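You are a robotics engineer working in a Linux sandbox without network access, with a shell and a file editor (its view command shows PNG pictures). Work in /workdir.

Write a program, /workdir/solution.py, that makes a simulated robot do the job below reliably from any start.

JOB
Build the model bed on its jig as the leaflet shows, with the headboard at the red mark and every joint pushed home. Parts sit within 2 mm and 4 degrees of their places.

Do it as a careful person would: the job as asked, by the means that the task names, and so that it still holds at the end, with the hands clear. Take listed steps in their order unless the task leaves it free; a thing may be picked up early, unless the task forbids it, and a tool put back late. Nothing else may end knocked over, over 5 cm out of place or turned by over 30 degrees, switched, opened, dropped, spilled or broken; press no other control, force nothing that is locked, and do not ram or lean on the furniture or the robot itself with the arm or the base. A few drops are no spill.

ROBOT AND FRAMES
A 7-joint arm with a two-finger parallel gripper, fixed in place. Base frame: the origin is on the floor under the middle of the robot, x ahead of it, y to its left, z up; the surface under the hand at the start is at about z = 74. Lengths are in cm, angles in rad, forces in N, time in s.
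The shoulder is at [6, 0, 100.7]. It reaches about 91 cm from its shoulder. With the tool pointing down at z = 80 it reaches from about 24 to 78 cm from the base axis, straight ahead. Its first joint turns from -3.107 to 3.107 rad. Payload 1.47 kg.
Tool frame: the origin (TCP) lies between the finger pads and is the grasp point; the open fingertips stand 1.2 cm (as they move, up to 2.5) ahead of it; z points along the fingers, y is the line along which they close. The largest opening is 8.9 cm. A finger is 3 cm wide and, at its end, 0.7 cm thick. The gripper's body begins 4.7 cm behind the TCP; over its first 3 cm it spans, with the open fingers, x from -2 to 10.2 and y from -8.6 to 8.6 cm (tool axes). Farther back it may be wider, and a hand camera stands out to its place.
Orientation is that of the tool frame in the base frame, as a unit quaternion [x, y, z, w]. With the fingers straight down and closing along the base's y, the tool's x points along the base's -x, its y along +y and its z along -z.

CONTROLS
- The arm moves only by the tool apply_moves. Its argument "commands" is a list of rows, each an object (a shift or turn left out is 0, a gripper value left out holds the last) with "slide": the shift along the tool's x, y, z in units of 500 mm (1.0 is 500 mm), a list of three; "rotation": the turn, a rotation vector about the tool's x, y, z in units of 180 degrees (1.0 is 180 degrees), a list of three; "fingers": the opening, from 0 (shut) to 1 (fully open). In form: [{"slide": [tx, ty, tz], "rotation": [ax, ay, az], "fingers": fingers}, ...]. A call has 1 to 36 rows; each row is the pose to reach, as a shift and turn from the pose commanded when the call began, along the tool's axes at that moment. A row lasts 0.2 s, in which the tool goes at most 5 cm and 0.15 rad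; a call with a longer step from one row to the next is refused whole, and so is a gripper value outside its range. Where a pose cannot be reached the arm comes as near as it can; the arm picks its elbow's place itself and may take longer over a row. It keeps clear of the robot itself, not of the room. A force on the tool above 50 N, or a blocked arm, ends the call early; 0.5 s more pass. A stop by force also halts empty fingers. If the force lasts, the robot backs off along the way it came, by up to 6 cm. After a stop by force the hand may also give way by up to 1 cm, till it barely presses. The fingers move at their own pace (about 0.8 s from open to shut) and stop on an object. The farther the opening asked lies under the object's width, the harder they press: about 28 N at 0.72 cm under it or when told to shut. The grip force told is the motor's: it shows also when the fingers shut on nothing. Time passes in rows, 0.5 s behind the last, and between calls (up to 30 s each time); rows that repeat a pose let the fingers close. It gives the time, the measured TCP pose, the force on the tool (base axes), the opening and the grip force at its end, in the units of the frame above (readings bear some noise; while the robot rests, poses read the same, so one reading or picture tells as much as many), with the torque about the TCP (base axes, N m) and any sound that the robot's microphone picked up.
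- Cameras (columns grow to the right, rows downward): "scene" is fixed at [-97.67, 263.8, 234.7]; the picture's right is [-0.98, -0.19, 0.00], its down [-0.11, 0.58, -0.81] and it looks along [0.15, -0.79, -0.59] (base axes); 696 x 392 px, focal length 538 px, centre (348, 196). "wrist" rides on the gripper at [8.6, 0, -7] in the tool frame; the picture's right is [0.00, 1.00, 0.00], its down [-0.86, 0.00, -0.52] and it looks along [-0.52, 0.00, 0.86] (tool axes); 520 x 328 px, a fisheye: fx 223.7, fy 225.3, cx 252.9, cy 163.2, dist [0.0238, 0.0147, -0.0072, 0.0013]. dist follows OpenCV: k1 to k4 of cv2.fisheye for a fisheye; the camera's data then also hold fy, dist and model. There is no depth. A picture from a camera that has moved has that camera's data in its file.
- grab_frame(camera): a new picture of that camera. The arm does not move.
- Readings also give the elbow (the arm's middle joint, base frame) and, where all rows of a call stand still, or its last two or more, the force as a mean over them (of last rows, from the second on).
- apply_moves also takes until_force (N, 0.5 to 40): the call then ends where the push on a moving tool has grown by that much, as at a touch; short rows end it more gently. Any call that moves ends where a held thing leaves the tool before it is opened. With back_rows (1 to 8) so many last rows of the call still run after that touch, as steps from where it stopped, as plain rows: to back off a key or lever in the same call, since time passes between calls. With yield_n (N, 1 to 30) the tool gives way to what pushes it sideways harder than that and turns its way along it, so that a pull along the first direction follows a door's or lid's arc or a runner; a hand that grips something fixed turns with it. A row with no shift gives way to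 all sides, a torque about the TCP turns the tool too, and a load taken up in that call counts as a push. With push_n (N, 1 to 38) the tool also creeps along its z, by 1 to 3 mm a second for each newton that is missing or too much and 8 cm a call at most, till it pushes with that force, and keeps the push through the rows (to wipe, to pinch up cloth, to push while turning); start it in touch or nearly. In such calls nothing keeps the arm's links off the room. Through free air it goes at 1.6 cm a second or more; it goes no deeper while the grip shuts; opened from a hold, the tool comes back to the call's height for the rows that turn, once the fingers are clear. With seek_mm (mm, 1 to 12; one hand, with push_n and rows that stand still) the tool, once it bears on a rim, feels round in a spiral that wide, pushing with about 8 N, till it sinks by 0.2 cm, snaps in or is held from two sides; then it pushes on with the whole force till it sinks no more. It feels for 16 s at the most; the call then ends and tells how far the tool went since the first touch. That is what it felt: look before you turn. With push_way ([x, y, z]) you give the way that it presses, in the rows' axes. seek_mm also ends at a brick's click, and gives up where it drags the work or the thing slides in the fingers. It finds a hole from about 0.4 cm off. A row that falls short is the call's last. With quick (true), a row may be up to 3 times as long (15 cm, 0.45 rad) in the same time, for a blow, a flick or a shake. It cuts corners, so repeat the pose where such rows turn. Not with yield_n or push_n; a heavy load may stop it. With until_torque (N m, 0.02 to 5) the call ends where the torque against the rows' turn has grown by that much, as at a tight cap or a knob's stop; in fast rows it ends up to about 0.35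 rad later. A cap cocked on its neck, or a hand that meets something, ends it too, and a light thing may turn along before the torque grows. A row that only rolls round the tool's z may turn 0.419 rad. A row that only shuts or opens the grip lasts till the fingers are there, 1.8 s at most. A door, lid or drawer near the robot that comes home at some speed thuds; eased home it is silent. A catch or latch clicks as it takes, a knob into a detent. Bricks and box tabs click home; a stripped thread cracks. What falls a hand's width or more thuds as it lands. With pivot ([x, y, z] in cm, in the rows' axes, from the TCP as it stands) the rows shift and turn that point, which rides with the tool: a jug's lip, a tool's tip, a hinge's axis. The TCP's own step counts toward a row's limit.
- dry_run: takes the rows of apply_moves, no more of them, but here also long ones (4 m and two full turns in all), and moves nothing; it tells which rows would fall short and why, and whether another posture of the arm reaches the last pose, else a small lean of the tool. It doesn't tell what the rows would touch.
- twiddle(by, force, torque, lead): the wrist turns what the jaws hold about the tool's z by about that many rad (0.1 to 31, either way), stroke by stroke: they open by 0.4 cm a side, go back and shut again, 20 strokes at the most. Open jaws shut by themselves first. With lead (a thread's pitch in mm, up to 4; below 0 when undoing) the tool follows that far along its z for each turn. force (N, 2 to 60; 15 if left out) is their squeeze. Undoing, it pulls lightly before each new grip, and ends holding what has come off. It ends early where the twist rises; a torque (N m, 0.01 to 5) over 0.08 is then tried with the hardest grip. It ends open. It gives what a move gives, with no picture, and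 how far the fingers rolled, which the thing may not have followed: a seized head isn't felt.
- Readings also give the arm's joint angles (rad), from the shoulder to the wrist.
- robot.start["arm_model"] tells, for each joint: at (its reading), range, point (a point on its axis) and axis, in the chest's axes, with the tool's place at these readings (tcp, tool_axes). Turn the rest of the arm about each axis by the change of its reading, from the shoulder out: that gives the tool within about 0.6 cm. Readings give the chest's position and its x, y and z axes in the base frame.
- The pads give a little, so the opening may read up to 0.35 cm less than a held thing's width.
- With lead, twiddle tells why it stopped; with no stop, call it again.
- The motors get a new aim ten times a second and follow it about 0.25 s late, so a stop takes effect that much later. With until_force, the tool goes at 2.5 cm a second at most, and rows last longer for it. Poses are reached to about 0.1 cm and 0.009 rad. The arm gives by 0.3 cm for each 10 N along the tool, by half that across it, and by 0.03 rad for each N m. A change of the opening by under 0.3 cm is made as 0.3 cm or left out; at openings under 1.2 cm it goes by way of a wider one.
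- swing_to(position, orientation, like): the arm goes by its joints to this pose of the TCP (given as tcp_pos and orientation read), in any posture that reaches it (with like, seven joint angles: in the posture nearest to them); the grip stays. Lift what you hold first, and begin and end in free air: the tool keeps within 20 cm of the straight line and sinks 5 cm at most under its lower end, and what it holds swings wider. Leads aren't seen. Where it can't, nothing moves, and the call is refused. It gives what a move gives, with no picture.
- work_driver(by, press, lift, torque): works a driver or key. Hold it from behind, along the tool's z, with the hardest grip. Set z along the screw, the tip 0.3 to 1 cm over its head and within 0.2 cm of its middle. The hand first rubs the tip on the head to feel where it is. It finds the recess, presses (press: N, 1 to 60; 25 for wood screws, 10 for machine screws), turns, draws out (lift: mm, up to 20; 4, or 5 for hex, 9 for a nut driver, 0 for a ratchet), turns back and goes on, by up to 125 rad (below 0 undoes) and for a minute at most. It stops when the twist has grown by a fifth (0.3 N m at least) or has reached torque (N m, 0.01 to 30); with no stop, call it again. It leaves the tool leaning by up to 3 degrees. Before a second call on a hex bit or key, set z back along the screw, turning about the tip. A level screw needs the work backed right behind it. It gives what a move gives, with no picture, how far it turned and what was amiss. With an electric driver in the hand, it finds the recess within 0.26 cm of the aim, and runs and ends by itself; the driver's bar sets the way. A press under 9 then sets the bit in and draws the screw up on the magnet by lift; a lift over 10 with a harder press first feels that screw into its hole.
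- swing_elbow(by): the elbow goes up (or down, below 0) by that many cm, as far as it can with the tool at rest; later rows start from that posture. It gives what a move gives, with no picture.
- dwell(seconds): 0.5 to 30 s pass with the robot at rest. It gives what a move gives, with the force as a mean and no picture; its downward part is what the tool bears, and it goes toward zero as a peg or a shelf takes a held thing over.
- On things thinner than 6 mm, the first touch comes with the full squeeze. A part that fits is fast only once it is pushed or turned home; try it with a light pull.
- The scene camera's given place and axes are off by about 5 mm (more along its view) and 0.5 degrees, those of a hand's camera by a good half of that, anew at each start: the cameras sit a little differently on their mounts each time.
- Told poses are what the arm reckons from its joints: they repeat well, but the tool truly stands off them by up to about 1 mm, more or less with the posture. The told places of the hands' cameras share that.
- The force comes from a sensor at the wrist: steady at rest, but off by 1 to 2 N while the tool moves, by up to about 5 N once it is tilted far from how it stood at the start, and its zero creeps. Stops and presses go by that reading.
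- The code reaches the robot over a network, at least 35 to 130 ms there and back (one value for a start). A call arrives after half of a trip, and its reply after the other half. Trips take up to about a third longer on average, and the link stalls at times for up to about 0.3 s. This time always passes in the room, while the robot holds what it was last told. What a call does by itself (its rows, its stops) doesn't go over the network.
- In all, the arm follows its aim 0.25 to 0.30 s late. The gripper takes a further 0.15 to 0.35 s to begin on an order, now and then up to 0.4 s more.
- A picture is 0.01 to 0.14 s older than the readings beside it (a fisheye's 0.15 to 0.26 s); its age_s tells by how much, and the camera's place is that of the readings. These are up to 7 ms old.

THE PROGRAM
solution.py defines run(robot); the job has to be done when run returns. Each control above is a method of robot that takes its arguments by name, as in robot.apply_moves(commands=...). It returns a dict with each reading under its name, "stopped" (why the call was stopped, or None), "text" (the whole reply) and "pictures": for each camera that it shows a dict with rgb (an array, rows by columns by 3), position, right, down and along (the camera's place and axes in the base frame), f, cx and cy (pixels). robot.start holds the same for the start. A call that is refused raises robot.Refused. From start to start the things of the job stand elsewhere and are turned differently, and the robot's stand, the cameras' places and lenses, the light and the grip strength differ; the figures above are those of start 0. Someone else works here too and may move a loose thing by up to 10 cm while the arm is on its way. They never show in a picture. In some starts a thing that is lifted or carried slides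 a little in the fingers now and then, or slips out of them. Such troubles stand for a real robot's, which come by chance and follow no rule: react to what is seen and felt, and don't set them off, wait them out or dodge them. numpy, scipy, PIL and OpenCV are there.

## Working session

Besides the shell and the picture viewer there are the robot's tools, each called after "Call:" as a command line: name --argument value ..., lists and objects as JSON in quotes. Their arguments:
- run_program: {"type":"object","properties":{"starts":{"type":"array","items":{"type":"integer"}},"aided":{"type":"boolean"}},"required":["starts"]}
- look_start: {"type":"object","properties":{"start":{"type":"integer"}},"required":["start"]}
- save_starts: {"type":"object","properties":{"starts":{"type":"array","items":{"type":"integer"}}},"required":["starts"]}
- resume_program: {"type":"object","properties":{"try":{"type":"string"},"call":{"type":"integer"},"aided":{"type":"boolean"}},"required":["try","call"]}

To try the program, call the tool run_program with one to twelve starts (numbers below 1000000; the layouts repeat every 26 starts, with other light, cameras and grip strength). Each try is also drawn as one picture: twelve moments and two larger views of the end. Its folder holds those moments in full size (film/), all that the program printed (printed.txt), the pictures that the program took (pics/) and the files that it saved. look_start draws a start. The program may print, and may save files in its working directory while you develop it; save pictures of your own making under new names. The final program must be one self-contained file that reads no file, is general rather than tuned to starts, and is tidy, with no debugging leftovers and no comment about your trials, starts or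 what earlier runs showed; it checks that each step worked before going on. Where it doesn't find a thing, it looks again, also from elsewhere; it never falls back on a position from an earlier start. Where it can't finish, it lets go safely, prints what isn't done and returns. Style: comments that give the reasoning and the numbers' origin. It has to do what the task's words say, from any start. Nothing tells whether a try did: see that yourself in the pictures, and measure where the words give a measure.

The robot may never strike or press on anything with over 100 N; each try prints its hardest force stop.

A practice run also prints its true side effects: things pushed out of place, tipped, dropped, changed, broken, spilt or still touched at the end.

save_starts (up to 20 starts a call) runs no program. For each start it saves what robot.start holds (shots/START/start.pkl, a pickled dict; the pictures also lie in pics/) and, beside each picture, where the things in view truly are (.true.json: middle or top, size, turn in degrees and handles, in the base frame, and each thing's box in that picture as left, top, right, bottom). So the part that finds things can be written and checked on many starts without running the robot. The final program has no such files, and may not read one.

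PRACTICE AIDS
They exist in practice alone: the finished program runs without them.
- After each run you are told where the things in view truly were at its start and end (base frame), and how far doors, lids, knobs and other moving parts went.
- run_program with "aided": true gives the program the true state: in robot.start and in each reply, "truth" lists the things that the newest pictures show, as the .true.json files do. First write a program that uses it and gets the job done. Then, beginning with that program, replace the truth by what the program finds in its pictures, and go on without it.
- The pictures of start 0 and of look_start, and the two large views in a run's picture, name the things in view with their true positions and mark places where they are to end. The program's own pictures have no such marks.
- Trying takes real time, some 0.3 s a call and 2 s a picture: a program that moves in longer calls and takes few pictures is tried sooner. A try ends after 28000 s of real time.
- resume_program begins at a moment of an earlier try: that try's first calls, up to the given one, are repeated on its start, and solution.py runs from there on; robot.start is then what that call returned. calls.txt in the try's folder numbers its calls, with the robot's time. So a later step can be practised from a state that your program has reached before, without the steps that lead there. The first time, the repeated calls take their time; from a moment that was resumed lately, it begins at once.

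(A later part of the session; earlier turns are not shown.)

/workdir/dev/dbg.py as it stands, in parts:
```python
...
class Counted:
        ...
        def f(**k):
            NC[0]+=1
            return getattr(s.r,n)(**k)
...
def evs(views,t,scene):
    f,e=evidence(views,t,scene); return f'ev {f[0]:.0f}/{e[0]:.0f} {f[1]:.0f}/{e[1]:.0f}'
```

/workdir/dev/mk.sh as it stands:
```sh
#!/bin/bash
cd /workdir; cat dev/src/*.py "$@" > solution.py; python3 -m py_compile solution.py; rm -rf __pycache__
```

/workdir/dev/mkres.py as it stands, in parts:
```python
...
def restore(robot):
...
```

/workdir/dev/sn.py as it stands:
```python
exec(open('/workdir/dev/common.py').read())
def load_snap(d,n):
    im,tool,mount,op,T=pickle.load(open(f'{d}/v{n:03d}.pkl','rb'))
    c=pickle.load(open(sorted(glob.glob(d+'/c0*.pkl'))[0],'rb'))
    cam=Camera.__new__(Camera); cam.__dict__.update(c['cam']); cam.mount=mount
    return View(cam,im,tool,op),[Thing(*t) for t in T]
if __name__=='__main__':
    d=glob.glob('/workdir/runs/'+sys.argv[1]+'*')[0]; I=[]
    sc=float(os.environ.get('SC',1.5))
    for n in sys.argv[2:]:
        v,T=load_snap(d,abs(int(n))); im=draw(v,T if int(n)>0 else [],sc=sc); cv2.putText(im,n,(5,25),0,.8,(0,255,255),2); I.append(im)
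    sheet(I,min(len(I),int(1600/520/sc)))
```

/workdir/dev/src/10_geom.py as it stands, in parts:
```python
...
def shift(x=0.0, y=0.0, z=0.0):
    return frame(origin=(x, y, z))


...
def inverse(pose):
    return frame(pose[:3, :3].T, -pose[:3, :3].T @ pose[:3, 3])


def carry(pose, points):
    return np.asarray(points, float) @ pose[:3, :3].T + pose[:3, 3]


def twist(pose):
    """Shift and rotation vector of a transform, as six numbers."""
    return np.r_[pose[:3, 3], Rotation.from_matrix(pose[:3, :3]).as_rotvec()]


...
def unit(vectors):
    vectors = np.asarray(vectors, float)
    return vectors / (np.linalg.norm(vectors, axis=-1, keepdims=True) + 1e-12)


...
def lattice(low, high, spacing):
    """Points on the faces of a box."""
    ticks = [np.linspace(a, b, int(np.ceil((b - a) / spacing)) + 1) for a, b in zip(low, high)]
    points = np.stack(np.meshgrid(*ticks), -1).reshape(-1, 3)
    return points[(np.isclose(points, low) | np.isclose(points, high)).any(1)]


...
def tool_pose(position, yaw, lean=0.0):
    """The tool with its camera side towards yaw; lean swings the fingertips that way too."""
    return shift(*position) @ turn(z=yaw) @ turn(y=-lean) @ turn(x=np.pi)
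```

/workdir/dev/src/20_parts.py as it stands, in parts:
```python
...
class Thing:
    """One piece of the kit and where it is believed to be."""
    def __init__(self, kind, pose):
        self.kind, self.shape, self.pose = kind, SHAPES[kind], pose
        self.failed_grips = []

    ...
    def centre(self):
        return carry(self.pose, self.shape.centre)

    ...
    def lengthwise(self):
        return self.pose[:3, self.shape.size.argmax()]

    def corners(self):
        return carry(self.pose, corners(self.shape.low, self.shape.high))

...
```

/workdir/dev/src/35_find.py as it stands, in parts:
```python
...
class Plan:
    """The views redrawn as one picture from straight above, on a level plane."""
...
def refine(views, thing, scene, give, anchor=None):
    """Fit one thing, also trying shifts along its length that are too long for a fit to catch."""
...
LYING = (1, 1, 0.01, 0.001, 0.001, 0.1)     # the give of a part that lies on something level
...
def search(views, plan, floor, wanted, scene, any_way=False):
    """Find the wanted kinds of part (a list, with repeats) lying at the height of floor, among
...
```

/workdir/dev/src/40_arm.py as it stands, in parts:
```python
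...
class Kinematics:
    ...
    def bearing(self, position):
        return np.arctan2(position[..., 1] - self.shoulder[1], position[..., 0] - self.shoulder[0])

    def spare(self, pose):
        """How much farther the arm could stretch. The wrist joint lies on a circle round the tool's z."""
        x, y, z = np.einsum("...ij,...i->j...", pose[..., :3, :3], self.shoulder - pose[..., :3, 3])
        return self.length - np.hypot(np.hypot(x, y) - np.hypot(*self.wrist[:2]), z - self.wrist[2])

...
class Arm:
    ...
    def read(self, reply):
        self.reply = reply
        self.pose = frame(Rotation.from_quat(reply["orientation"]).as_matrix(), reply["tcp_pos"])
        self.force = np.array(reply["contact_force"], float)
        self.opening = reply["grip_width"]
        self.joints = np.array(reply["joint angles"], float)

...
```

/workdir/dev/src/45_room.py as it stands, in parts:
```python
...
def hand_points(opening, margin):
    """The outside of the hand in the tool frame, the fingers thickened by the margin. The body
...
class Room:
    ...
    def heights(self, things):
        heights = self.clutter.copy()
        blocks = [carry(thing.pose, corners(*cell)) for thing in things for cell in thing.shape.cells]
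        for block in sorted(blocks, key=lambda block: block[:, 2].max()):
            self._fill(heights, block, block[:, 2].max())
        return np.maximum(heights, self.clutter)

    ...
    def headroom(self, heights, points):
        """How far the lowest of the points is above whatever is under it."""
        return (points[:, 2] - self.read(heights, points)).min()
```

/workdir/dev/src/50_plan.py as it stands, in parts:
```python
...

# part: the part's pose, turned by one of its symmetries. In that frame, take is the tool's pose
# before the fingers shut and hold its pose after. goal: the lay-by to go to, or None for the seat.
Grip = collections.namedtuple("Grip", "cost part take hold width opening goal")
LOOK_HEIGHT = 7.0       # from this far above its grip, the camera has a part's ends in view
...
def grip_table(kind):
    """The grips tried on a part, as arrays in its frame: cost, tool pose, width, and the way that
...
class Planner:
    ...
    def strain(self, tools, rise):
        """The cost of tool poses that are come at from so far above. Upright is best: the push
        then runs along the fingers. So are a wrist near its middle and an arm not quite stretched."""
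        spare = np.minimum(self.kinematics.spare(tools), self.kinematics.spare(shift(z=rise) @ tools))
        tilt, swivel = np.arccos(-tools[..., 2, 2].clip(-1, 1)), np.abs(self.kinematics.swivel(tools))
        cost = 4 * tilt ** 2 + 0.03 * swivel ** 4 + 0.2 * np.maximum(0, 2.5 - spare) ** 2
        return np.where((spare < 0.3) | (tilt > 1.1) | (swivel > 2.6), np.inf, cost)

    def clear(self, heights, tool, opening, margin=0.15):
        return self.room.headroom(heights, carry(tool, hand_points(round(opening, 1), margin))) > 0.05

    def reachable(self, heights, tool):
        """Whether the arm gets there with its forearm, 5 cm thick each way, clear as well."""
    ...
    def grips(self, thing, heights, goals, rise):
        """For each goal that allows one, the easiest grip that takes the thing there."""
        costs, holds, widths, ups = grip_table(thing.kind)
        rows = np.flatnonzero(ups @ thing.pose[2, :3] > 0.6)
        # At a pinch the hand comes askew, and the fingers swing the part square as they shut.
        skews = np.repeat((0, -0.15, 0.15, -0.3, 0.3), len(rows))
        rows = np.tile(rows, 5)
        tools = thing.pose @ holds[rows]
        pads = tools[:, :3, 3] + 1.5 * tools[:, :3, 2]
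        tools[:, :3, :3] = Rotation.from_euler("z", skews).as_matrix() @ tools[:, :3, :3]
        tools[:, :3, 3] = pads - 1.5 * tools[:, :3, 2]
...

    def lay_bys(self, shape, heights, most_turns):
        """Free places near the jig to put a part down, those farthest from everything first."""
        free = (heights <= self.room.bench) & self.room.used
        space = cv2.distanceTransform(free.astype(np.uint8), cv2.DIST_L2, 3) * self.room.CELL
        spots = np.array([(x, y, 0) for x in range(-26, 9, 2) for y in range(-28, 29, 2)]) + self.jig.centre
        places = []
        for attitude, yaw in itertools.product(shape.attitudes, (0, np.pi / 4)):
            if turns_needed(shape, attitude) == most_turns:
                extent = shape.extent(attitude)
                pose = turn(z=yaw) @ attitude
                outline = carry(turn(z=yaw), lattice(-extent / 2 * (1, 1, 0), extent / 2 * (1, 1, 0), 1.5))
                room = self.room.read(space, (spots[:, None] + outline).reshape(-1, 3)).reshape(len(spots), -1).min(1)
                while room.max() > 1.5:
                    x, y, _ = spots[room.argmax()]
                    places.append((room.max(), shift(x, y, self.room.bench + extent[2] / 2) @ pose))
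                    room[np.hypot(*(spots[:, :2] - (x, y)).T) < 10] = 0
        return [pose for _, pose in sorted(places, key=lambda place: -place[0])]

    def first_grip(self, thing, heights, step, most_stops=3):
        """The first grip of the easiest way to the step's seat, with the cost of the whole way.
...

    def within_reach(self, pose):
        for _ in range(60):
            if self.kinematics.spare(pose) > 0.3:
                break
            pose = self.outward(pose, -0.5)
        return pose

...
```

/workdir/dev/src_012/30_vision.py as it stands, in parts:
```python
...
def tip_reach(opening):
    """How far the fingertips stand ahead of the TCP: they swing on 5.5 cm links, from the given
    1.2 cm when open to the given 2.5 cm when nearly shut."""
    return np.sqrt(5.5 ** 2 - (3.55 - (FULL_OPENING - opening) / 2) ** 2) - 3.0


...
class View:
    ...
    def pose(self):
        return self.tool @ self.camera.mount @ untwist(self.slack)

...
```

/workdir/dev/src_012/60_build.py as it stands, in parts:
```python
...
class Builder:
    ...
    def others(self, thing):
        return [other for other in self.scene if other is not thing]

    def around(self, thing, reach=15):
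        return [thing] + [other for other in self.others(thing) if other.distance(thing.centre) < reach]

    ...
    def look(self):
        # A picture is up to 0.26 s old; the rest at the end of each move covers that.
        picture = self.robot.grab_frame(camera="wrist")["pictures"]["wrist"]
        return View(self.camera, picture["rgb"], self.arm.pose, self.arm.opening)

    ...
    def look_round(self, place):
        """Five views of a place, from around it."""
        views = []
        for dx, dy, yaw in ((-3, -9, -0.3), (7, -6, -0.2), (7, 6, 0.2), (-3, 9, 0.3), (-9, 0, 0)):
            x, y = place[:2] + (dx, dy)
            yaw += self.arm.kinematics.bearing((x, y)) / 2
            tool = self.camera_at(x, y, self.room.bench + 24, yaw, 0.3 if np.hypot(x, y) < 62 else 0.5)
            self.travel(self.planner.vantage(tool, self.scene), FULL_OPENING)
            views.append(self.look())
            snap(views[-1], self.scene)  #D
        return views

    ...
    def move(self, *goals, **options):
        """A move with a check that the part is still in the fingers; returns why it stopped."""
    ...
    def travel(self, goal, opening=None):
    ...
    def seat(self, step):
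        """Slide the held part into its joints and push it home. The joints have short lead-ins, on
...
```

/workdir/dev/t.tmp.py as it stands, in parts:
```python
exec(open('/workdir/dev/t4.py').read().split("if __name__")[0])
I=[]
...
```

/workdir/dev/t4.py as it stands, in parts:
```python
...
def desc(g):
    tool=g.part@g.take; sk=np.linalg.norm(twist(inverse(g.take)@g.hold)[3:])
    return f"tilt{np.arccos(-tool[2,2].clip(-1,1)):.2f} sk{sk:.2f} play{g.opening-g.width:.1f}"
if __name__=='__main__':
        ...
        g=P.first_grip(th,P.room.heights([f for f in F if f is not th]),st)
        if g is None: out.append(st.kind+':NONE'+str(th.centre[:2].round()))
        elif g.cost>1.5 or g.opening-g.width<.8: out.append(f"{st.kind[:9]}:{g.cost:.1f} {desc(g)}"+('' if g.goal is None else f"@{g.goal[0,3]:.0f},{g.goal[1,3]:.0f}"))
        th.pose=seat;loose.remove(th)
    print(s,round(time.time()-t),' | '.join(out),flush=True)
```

View /workdir/dev/a.png

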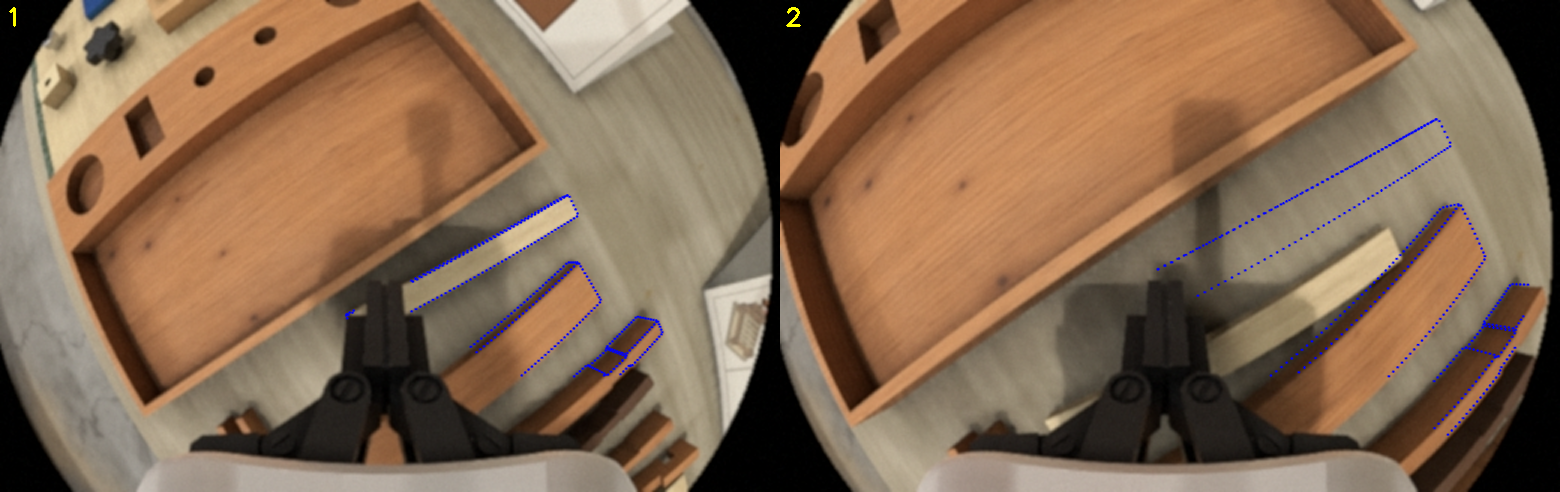

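```bash
cd /workdir && SC=1 python3 dev/sn.py 012_start4 1 2 3 6 7 8; ls runs/013_start4/film; grep -n " pick" runs/012_start4/log.txt | cut -c1-120 | head -5; sed -n 38,48p runs/012_start4/calls.txt; sed -n 55,62p runs/012_start4/calls.txt
```

```text
00_0s.png
01_8s.png
02_15s.png
03_21s.png
04_28s.png
05_34s.png
06_34s.png
07_42s.png
08_49s.png
09_57s.png
10_64s.png
11_69s.png
11: pick leg cost 0.1 moved [0.168 0.095 0.001] None w 0.0 16.7
22: pick leg cost 0.1 moved [ 0.066  0.066 -0.009] None w 3.19 23.1
48: pick leg cost 0.0 moved [ 0.083  0.01  -0.01 ] None w 3.19 23.4
60: pick leg cost 0.1 moved [0.029 0.05  0.002] None w 3.19 23.3
80: pick leg cost 0.0 moved [0.095 0.057 0.001] None w 3.19 22.8
38 77.0 s apply_moves
39 77.1 s grab_frame
40 78.5 s apply_moves
41 81.1 s apply_moves
42 82.7 s apply_moves
43 84.3 s apply_moves
44 86.1 s apply_moves
45 90.1 s apply_moves
46 90.2 s grab_frame
47 93.2 s apply_moves
48 93.3 s grab_frame
55 106.6 s apply_moves
56 106.8 s grab_frame
57 108.1 s apply_moves
58 110.7 s apply_moves
59 112.7 s apply_moves
60 117.1 s apply_moves
61 117.2 s grab_frame
62 118.3 s apply_moves
```

View /workdir/dev/a.png

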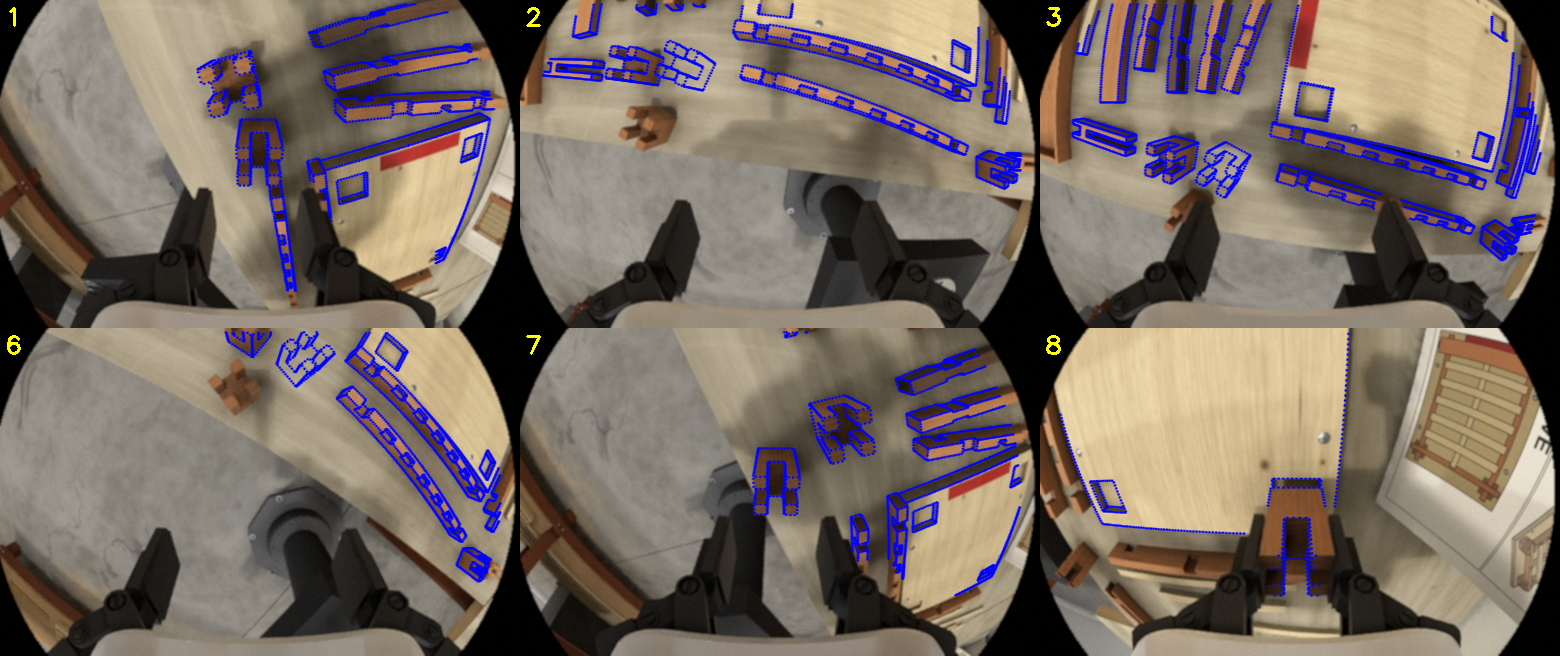

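```bash
cd /workdir
sed -i 's/self.arm.kinematics.bearing((x, y))/self.arm.kinematics.bearing(np.array((x, y)))/' dev/src/60_build.py
cat > dev/x_drag.py <<'EOF'
def run(robot):
    b=restore(robot); arm=b.arm; P=b.planner
    th=max([f for f in b.loose if f.kind=='slat'],key=lambda f:f.centre[1])
    for along,d,lean in ((-6,(-.1,0),.6),(0,(3,1.5),.6),(-6,(3,0),.6),(-6,(-3,-1),.8),(-6,(0,1.5),.4)):
        u=th.lengthwise*np.sign(th.lengthwise[0]); spot=th.centre+along*u; spot[2]=th.corners()[:,2].max()
        yaw=arm.kinematics.bearing(spot)
        tool=shift(*spot)@tool_pose((0,0,0),yaw,lean)@shift(x=1.5,z=-tip_reach(0))
        print('spare',arm.kinematics.spare(tool),P.clear(b.room.heights(b.others(th)),tool,0))
        b.travel(shift(z=7)@tool,0); v=b.look(); refine([v],th,b.around(th),LYING); print('before',twist(th.pose),evs([v],th,b.around(th)))
        arm.move(shift(z=0.8)@tool,rest=1); f0=arm.force
        why=arm.move(shift(z=-0.6)@tool,step=.25,rest=1,until_force=4); print(why and why[:20],arm.pose[:3,3]-tool[:3,3],arm.force-f0)
        if why:
            arm.move(shift(z=-0.15)@arm.aim,rest=2); print('press',arm.pose[:3,3]-tool[:3,3],arm.force-f0)
            s=arm.aim
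            for k in (.5,1):
                why=arm.move(shift(d[0]*k,d[1]*k)@s,step=.5,rest=2); print('drag',why,arm.pose[:3,3]-tool[:3,3],arm.force-f0)
        arm.move(shift(z=7)@arm.aim,rest=1); v=b.look(); 
        V=[v]+b.look_round(th.centre); b.loose.remove(th); old=th
        F=search(V,Plan(V,th.centre[:2]-20,th.centre[:2]+20,74.7),b.room.bench,['slat'],b.scene); th=F[0]; b.loose.append(th); print('after',d,th.centre-old.centre,twist(th.pose))
EOF
dev/mk.sh dev/dbg.py dev/state.py dev/x_drag.py
```

```text
(no output)
```

Call:
resume_program --try "012_start4" --call 37

```text
start 4: the program ran to its end; ended at 181 s after 92 calls; force stops 0; side effects: none; picture: runs/014_start4/film.png
truly, at the start (base frame, cm): model leg middle [37.3, 47.9, 76.8], turned 174.0 degrees; model leg middle [37.3, 41.9, 76.8], turned 162.0 degrees; model leg middle [32.6, 0.5, 76.8], turned -154.0 degrees; model leg middle [46.7, -14.5, 76.8], turned -161.0 degrees; long side rail middle [35.6, 22.4, 75.3], turned 83.0 degrees; long side rail middle [41.2, 23.5, 75.3], turned 87.0 degrees; foot rail middle [52.1, 2.9, 75.3], turned 0.0 degrees; notched head rail middle [55.8, 41.0, 75.3], turned 171.0 degrees; centre beam middle [51.0, -0.6, 74.7], turned 2.0 degrees; model slat middle [52.7, -5.5, 74.5], turned -2.0 degrees; model slat middle [63.6, -13.8, 74.5], turned -13.0 degrees; model slat middle [57.9, -22.4, 74.5], turned -1.0 degrees; model slat middle [54.6, -19.1, 74.5], turned 0.0 degrees; model slat middle [57.4, 66.5, 74.5], turned -6.0 degrees; forked post middle [37.8, 60.8, 75.0], turned -6.0 degrees; forked post middle [34.9, -11.5, 75.0], turned 7.0 degrees
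truly, at the end (base frame, cm): model leg middle [37.3, 47.9, 76.8], turned 174.0 degrees; model leg middle [37.3, 41.9, 76.8], turned 162.0 degrees; model leg middle [32.6, 0.5, 76.8], turned -154.0 degrees; model leg middle [46.7, -14.5, 76.8], turned -161.0 degrees; long side rail middle [35.6, 22.4, 75.3], turned 83.0 degrees; long side rail middle [41.2, 23.5, 75.3], turned 87.0 degrees; foot rail middle [52.1, 2.9, 75.3], turned 0.0 degrees; notched head rail middle [55.8, 41.0, 75.3], turned 171.0 degrees; centre beam middle [51.0, -0.6, 74.7], turned 2.0 degrees; model slat middle [52.7, -5.5, 74.5], turned -2.0 degrees; model slat middle [63.6, -13.8, 74.5], turned -13.0 degrees; model slat middle [57.9, -22.4, 74.5], turned -1.0 degrees; model slat middle [54.6, -19.1, 74.5], turned 0.0 degrees; model slat middle [53.1, 66.6, 74.5], turned -6.0 degrees; forked post middle [37.8, 60.8, 75.0], turned -6.0 degrees; cherry plank middle [54.8, 45.4, 75.2], turned 0.0 degrees
spare 3.7642621709251003 False
before [57.516 66.373 73.931  0.002  0.001 -0.113] ev 113/133 8/12
None [-0.144 -0.002 -0.659] [-0.2  0.1  0.2]
after (-0.1, 0) [-6.836 -1.91   0.1  ] [50.68  64.462 74.031 -0.     0.     3.022]
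spare 6.414204966206455 True
before [50.591 64.404 74.03  -0.     0.     3.025] ev 93/115 9/15
stopped in row 7: th [ 0.045  0.057 -0.002] [-0.4 -0.5  0.8]
press [ 0.055  0.077 -0.002] [-0.7 -1.   2.6]
drag None [ 1.495  0.897 -0.012] [-1.1 -0.5  3. ]
drag None [ 3.005  1.537 -0.012] [-1.2 -0.4  3.2]
after (3, 1.5) [2.735 1.461 0.005] [53.326 65.866 74.035 -0.    -0.     3.023]
spare 6.466544177919523 True
before [53.206 65.841 74.035 -0.     0.     3.023] ev 111/133 7/12
stopped in row 7: th [ 0.012  0.069 -0.006] [-0.2 -0.4  0.8]
press [ 0.022  0.069 -0.006] [0.2 0.1 2. ]
drag None [ 1.412  0.129 -0.016] [-1.6  0.4  4. ]
drag None [ 2.962  0.099 -0.006] [-1.7  0.   4.1]
after (3, 0) [2.528 0.333 0.004] [55.734 66.173 74.038 -0.     0.     3.03 ]
spare 7.592910312683657 True
before [55.541 66.019 74.038 -0.     0.     3.027] ev 78/79 5/5
stopped in row 7: th [ 0.02   0.049 -0.017] [-0.3 -0.2  0.9]
press [ 0.02   0.059 -0.017] [-0.7 -0.9  2.8]
drag None [-1.44  -0.431 -0.007] [0.7 0.9 2.7]
drag None [-2.93  -0.931 -0.017] [0.9 0.2 2.7]
after (-3, -1) [-2.521 -0.744 -0.004] [53.021 65.275 74.034 -0.    -0.     3.031]
spare 3.3186773308548183 True
before [53.045 65.247 74.035 -0.     0.     3.029] ev 94/147 11/16
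stopped in row 5: th [-0.028 -0.008 -0.014] [-0.1 -0.1  0.9]
press [-0.018  0.002 -0.014] [-0.7 -1.   2.9]
drag None [0.032 0.732 0.016] [ 0.1 -1.7  3.3]
drag None [0.072 1.352 0.016] [-0.1 -3.7  4. ]
after (0, 1.5) [0.08  1.259 0.005] [53.125 66.506 74.04  -0.    -0.     3.027]
```

```bash
cd /workdir
python3 - <<'EOF'
def sub(f,a,b,n=1):
    s=open(f).read(); assert s.count(a)>=1,(f,a); open(f,'w').write(s.replace(a,b) if n==0 else s.replace(a,b,n))
f='/workdir/dev/src/50_plan.py'
sub(f,'''# part: the part's pose, turned by one of its symmetries. In that frame, take is the tool's pose
# before the fingers shut and hold its pose after. goal: the lay-by to go to, or None for the seat.
Grip = collections.namedtuple("Grip", "cost part take hold width opening goal")''','''# part: the part's pose, turned by one of its symmetries; hold: the tool's pose in that frame;
# goal: the lay-by to take the part to, or None for its seat
Grip = collections.namedtuple("Grip", "cost part hold width opening goal")''')
s=open(f).read(); a=s.index('        costs, holds, widths, ups = grip_table(thing.kind)'); b=s.index('    def lay_bys')
s=s[:a]+'''        table = grip_table(thing.kind)
        costs, holds, widths, _ = (column[table[3] @ thing.pose[2, :3] > 0.6] for column in table)
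        tools = thing.pose @ holds
        costs = costs + self.strain(tools, LOOK_HEIGHT)
        for blocked in thing.blocked_grips:
            costs += 2 * (np.abs(tools - blocked)[:, :3, 3].max(1) < 1.2)

        @functools.lru_cache(None)
        def play(k):
            """The most that the fingers can open beyond the part, or 0 if the hand has no room."""
            most = 0
            for spare in (0.5, 0.9, 1.6):
                hand = carry(tools[k], hand_points(round(widths[k] + spare, 1), 0))
                if not self.clear(heights, tools[k], widths[k] + spare) or thing.distance(hand).min() < 0.2:
                    break
                most = spare
            return most if most and self.reachable(heights, tools[k]) else 0

        for goal in goals:
            ends = np.array([goal @ symmetry @ holds for symmetry in thing.shape.symmetries])
            totals, best = costs + self.strain(ends, rise), None
            for s, k in np.argwhere(totals < np.inf)[totals[totals < np.inf].argsort()]:
                if best and best.cost <= totals[s, k]:
                    break
                if not (play(k) and self.clear(heights, ends[s, k], widths[k] + 0.6)):
                    continue
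                cost = totals[s, k] + 0.15 / play(k) ** 2
                if (not best or cost < best.cost) and self.reachable(heights, ends[s, k]):
                    symmetry = thing.shape.symmetries[s]
                    best = Grip(cost, thing.pose @ inverse(symmetry), symmetry @ holds[k],
                                widths[k], widths[k] + play(k), goal)
            if best:
                yield best

'''+s[b:]
a=s.index('    def within_reach')
s=s[:a]+'''    def drag(self, thing, heights):
        """For a part that is out of reach or too close to something: the tool pose that presses
        on it with a corner of the shut fingers, and the way to slide it. None if there is none."""
        shape, up = thing.shape, np.abs(thing.pose[2, :3]).argmax()
        top = thing.centre + thing.pose[:3, up] * np.sign(thing.pose[2, up]) * shape.size[up] / 2
        length = shape.size.max() * (up != shape.size.argmax())
        presses = [shift(*(top + along * length * thing.lengthwise))
                   @ tool_pose((0, 0, 0), self.kinematics.bearing(top) + yaw, lean) @ shift(1.5, 0, -tip_reach(0))
                   for lean in (0.45, 0.75, 1.05) for along in (0, -0.2, 0.2, -0.4, 0.4) for yaw in (0, -0.6, 0.6, -1.2, 1.2)]
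        presses = [tool for tool in presses if self.strain(tool, 2) < np.inf]
        core = carry(thing.pose, lattice(shape.low + 0.15, shape.high - 0.15, 0.5))
        ways = []
        for angle, distance in itertools.product(np.arange(16) * np.pi / 8, (1.5, 3, 5, 8, 12)):
            way = distance * np.array([np.cos(angle), np.sin(angle), 0])
            shifts = [shift(*(share * way)) for share in np.linspace(0, 1, int(distance * 2))]
            if not (all(self.room.headroom(heights, carry(step, core)) > -0.2 for step in shifts)
                    and self.room.read(self.room.used, (thing.centre + way)[None])[0]):
                continue
            press = next((tool for tool in presses if self.strain(shifts[-1] @ tool, 2) < np.inf
                          and all(self.clear(heights, step @ tool, 0) for step in shifts[::2] + shifts[-1:])), None)
            if press is None or not self.reachable(heights, press):
                continue
            there = Thing(thing.kind, shifts[-1] @ thing.pose)
            grip = next(self.grips(there, heights, [there.pose], 2), None)
            # A part that is taller than it is long in that direction may tip. If no one drag
            # frees it, the one that brings it nearest is made.
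            tipping = shape.size[up] / np.ptp(thing.corners() @ unit(way))
            ways.append(((grip.cost if grip else np.linalg.norm(there.centre - self.kinematics.shoulder))
                         + distance / 4 + 3 * tipping, press, way))
        return min(ways, key=lambda way: way[0])[1:] if ways else None

'''+s[a:]
open(f,'w').write(s)
sub('/workdir/dev/src/20_parts.py','failed_grips','blocked_grips')
sub('/workdir/dev/t4.py','''    tool=g.part@g.take; sk=np.linalg.norm(twist(inverse(g.take)@g.hold)[3:])''','''    tool=g.part@g.hold''')
sub('/workdir/dev/t4.py',''' sk{sk:.2f}''','')
sub('/workdir/dev/t4.py','''        if g is None: out''','''        if g is None:
            H=P.room.heights([f for f in F if f is not th]); d=P.drag(th,H)
            if d:
                out.append(f'drag {d[1][:2]} tilt {np.arccos(-d[0][2,2]):.2f}'); th.pose=shift(*d[1])@th.pose; g=P.first_grip(th,H,st)
        if g is None: out''')
EOF
python3 dev/t4.py 4 6 > /tmp/a.txt 2>&1 & python3 dev/t4.py 5 7 > /tmp/b.txt 2>&1; wait; cat /tmp/a.txt /tmp/b.txt
```

```text
4 3 side rail:1.5 tilt0.00 play1.6 | drag [-4.619 -1.913] tilt 0.75 | slat:4.0 tilt0.75 play0.9@46,1 | post:3.7 tilt0.60 play1.6@56,-5 | post:3.6 tilt0.75 play1.6@46,-5
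6 1 drag [-4.619 -1.913] tilt 0.45 | slat:4.0 tilt0.75 play0.5@46,1 | post:3.7 tilt0.60 play1.6@56,-5 | post:3.6 tilt0.75 play1.6@46,-5 | cap:2.0 tilt0.45 play1.6
5 3 side rail:1.6 tilt0.15 play1.6 | slat:2.9 tilt0.45 play1.6 | drag [-7.391  3.061] tilt 0.45 | post:3.8 tilt0.60 play1.6@73,-21 | post:3.7 tilt0.90 play1.6@63,-21 | cap:1.9 tilt0.45 play1.6
7 1 drag [-4.619 -1.913] tilt 0.45 | slat:2.2 tilt0.45 play1.6 | post:3.7 tilt0.60 play1.6@66,-15 | post:3.6 tilt0.75 play1.6@56,-15
```

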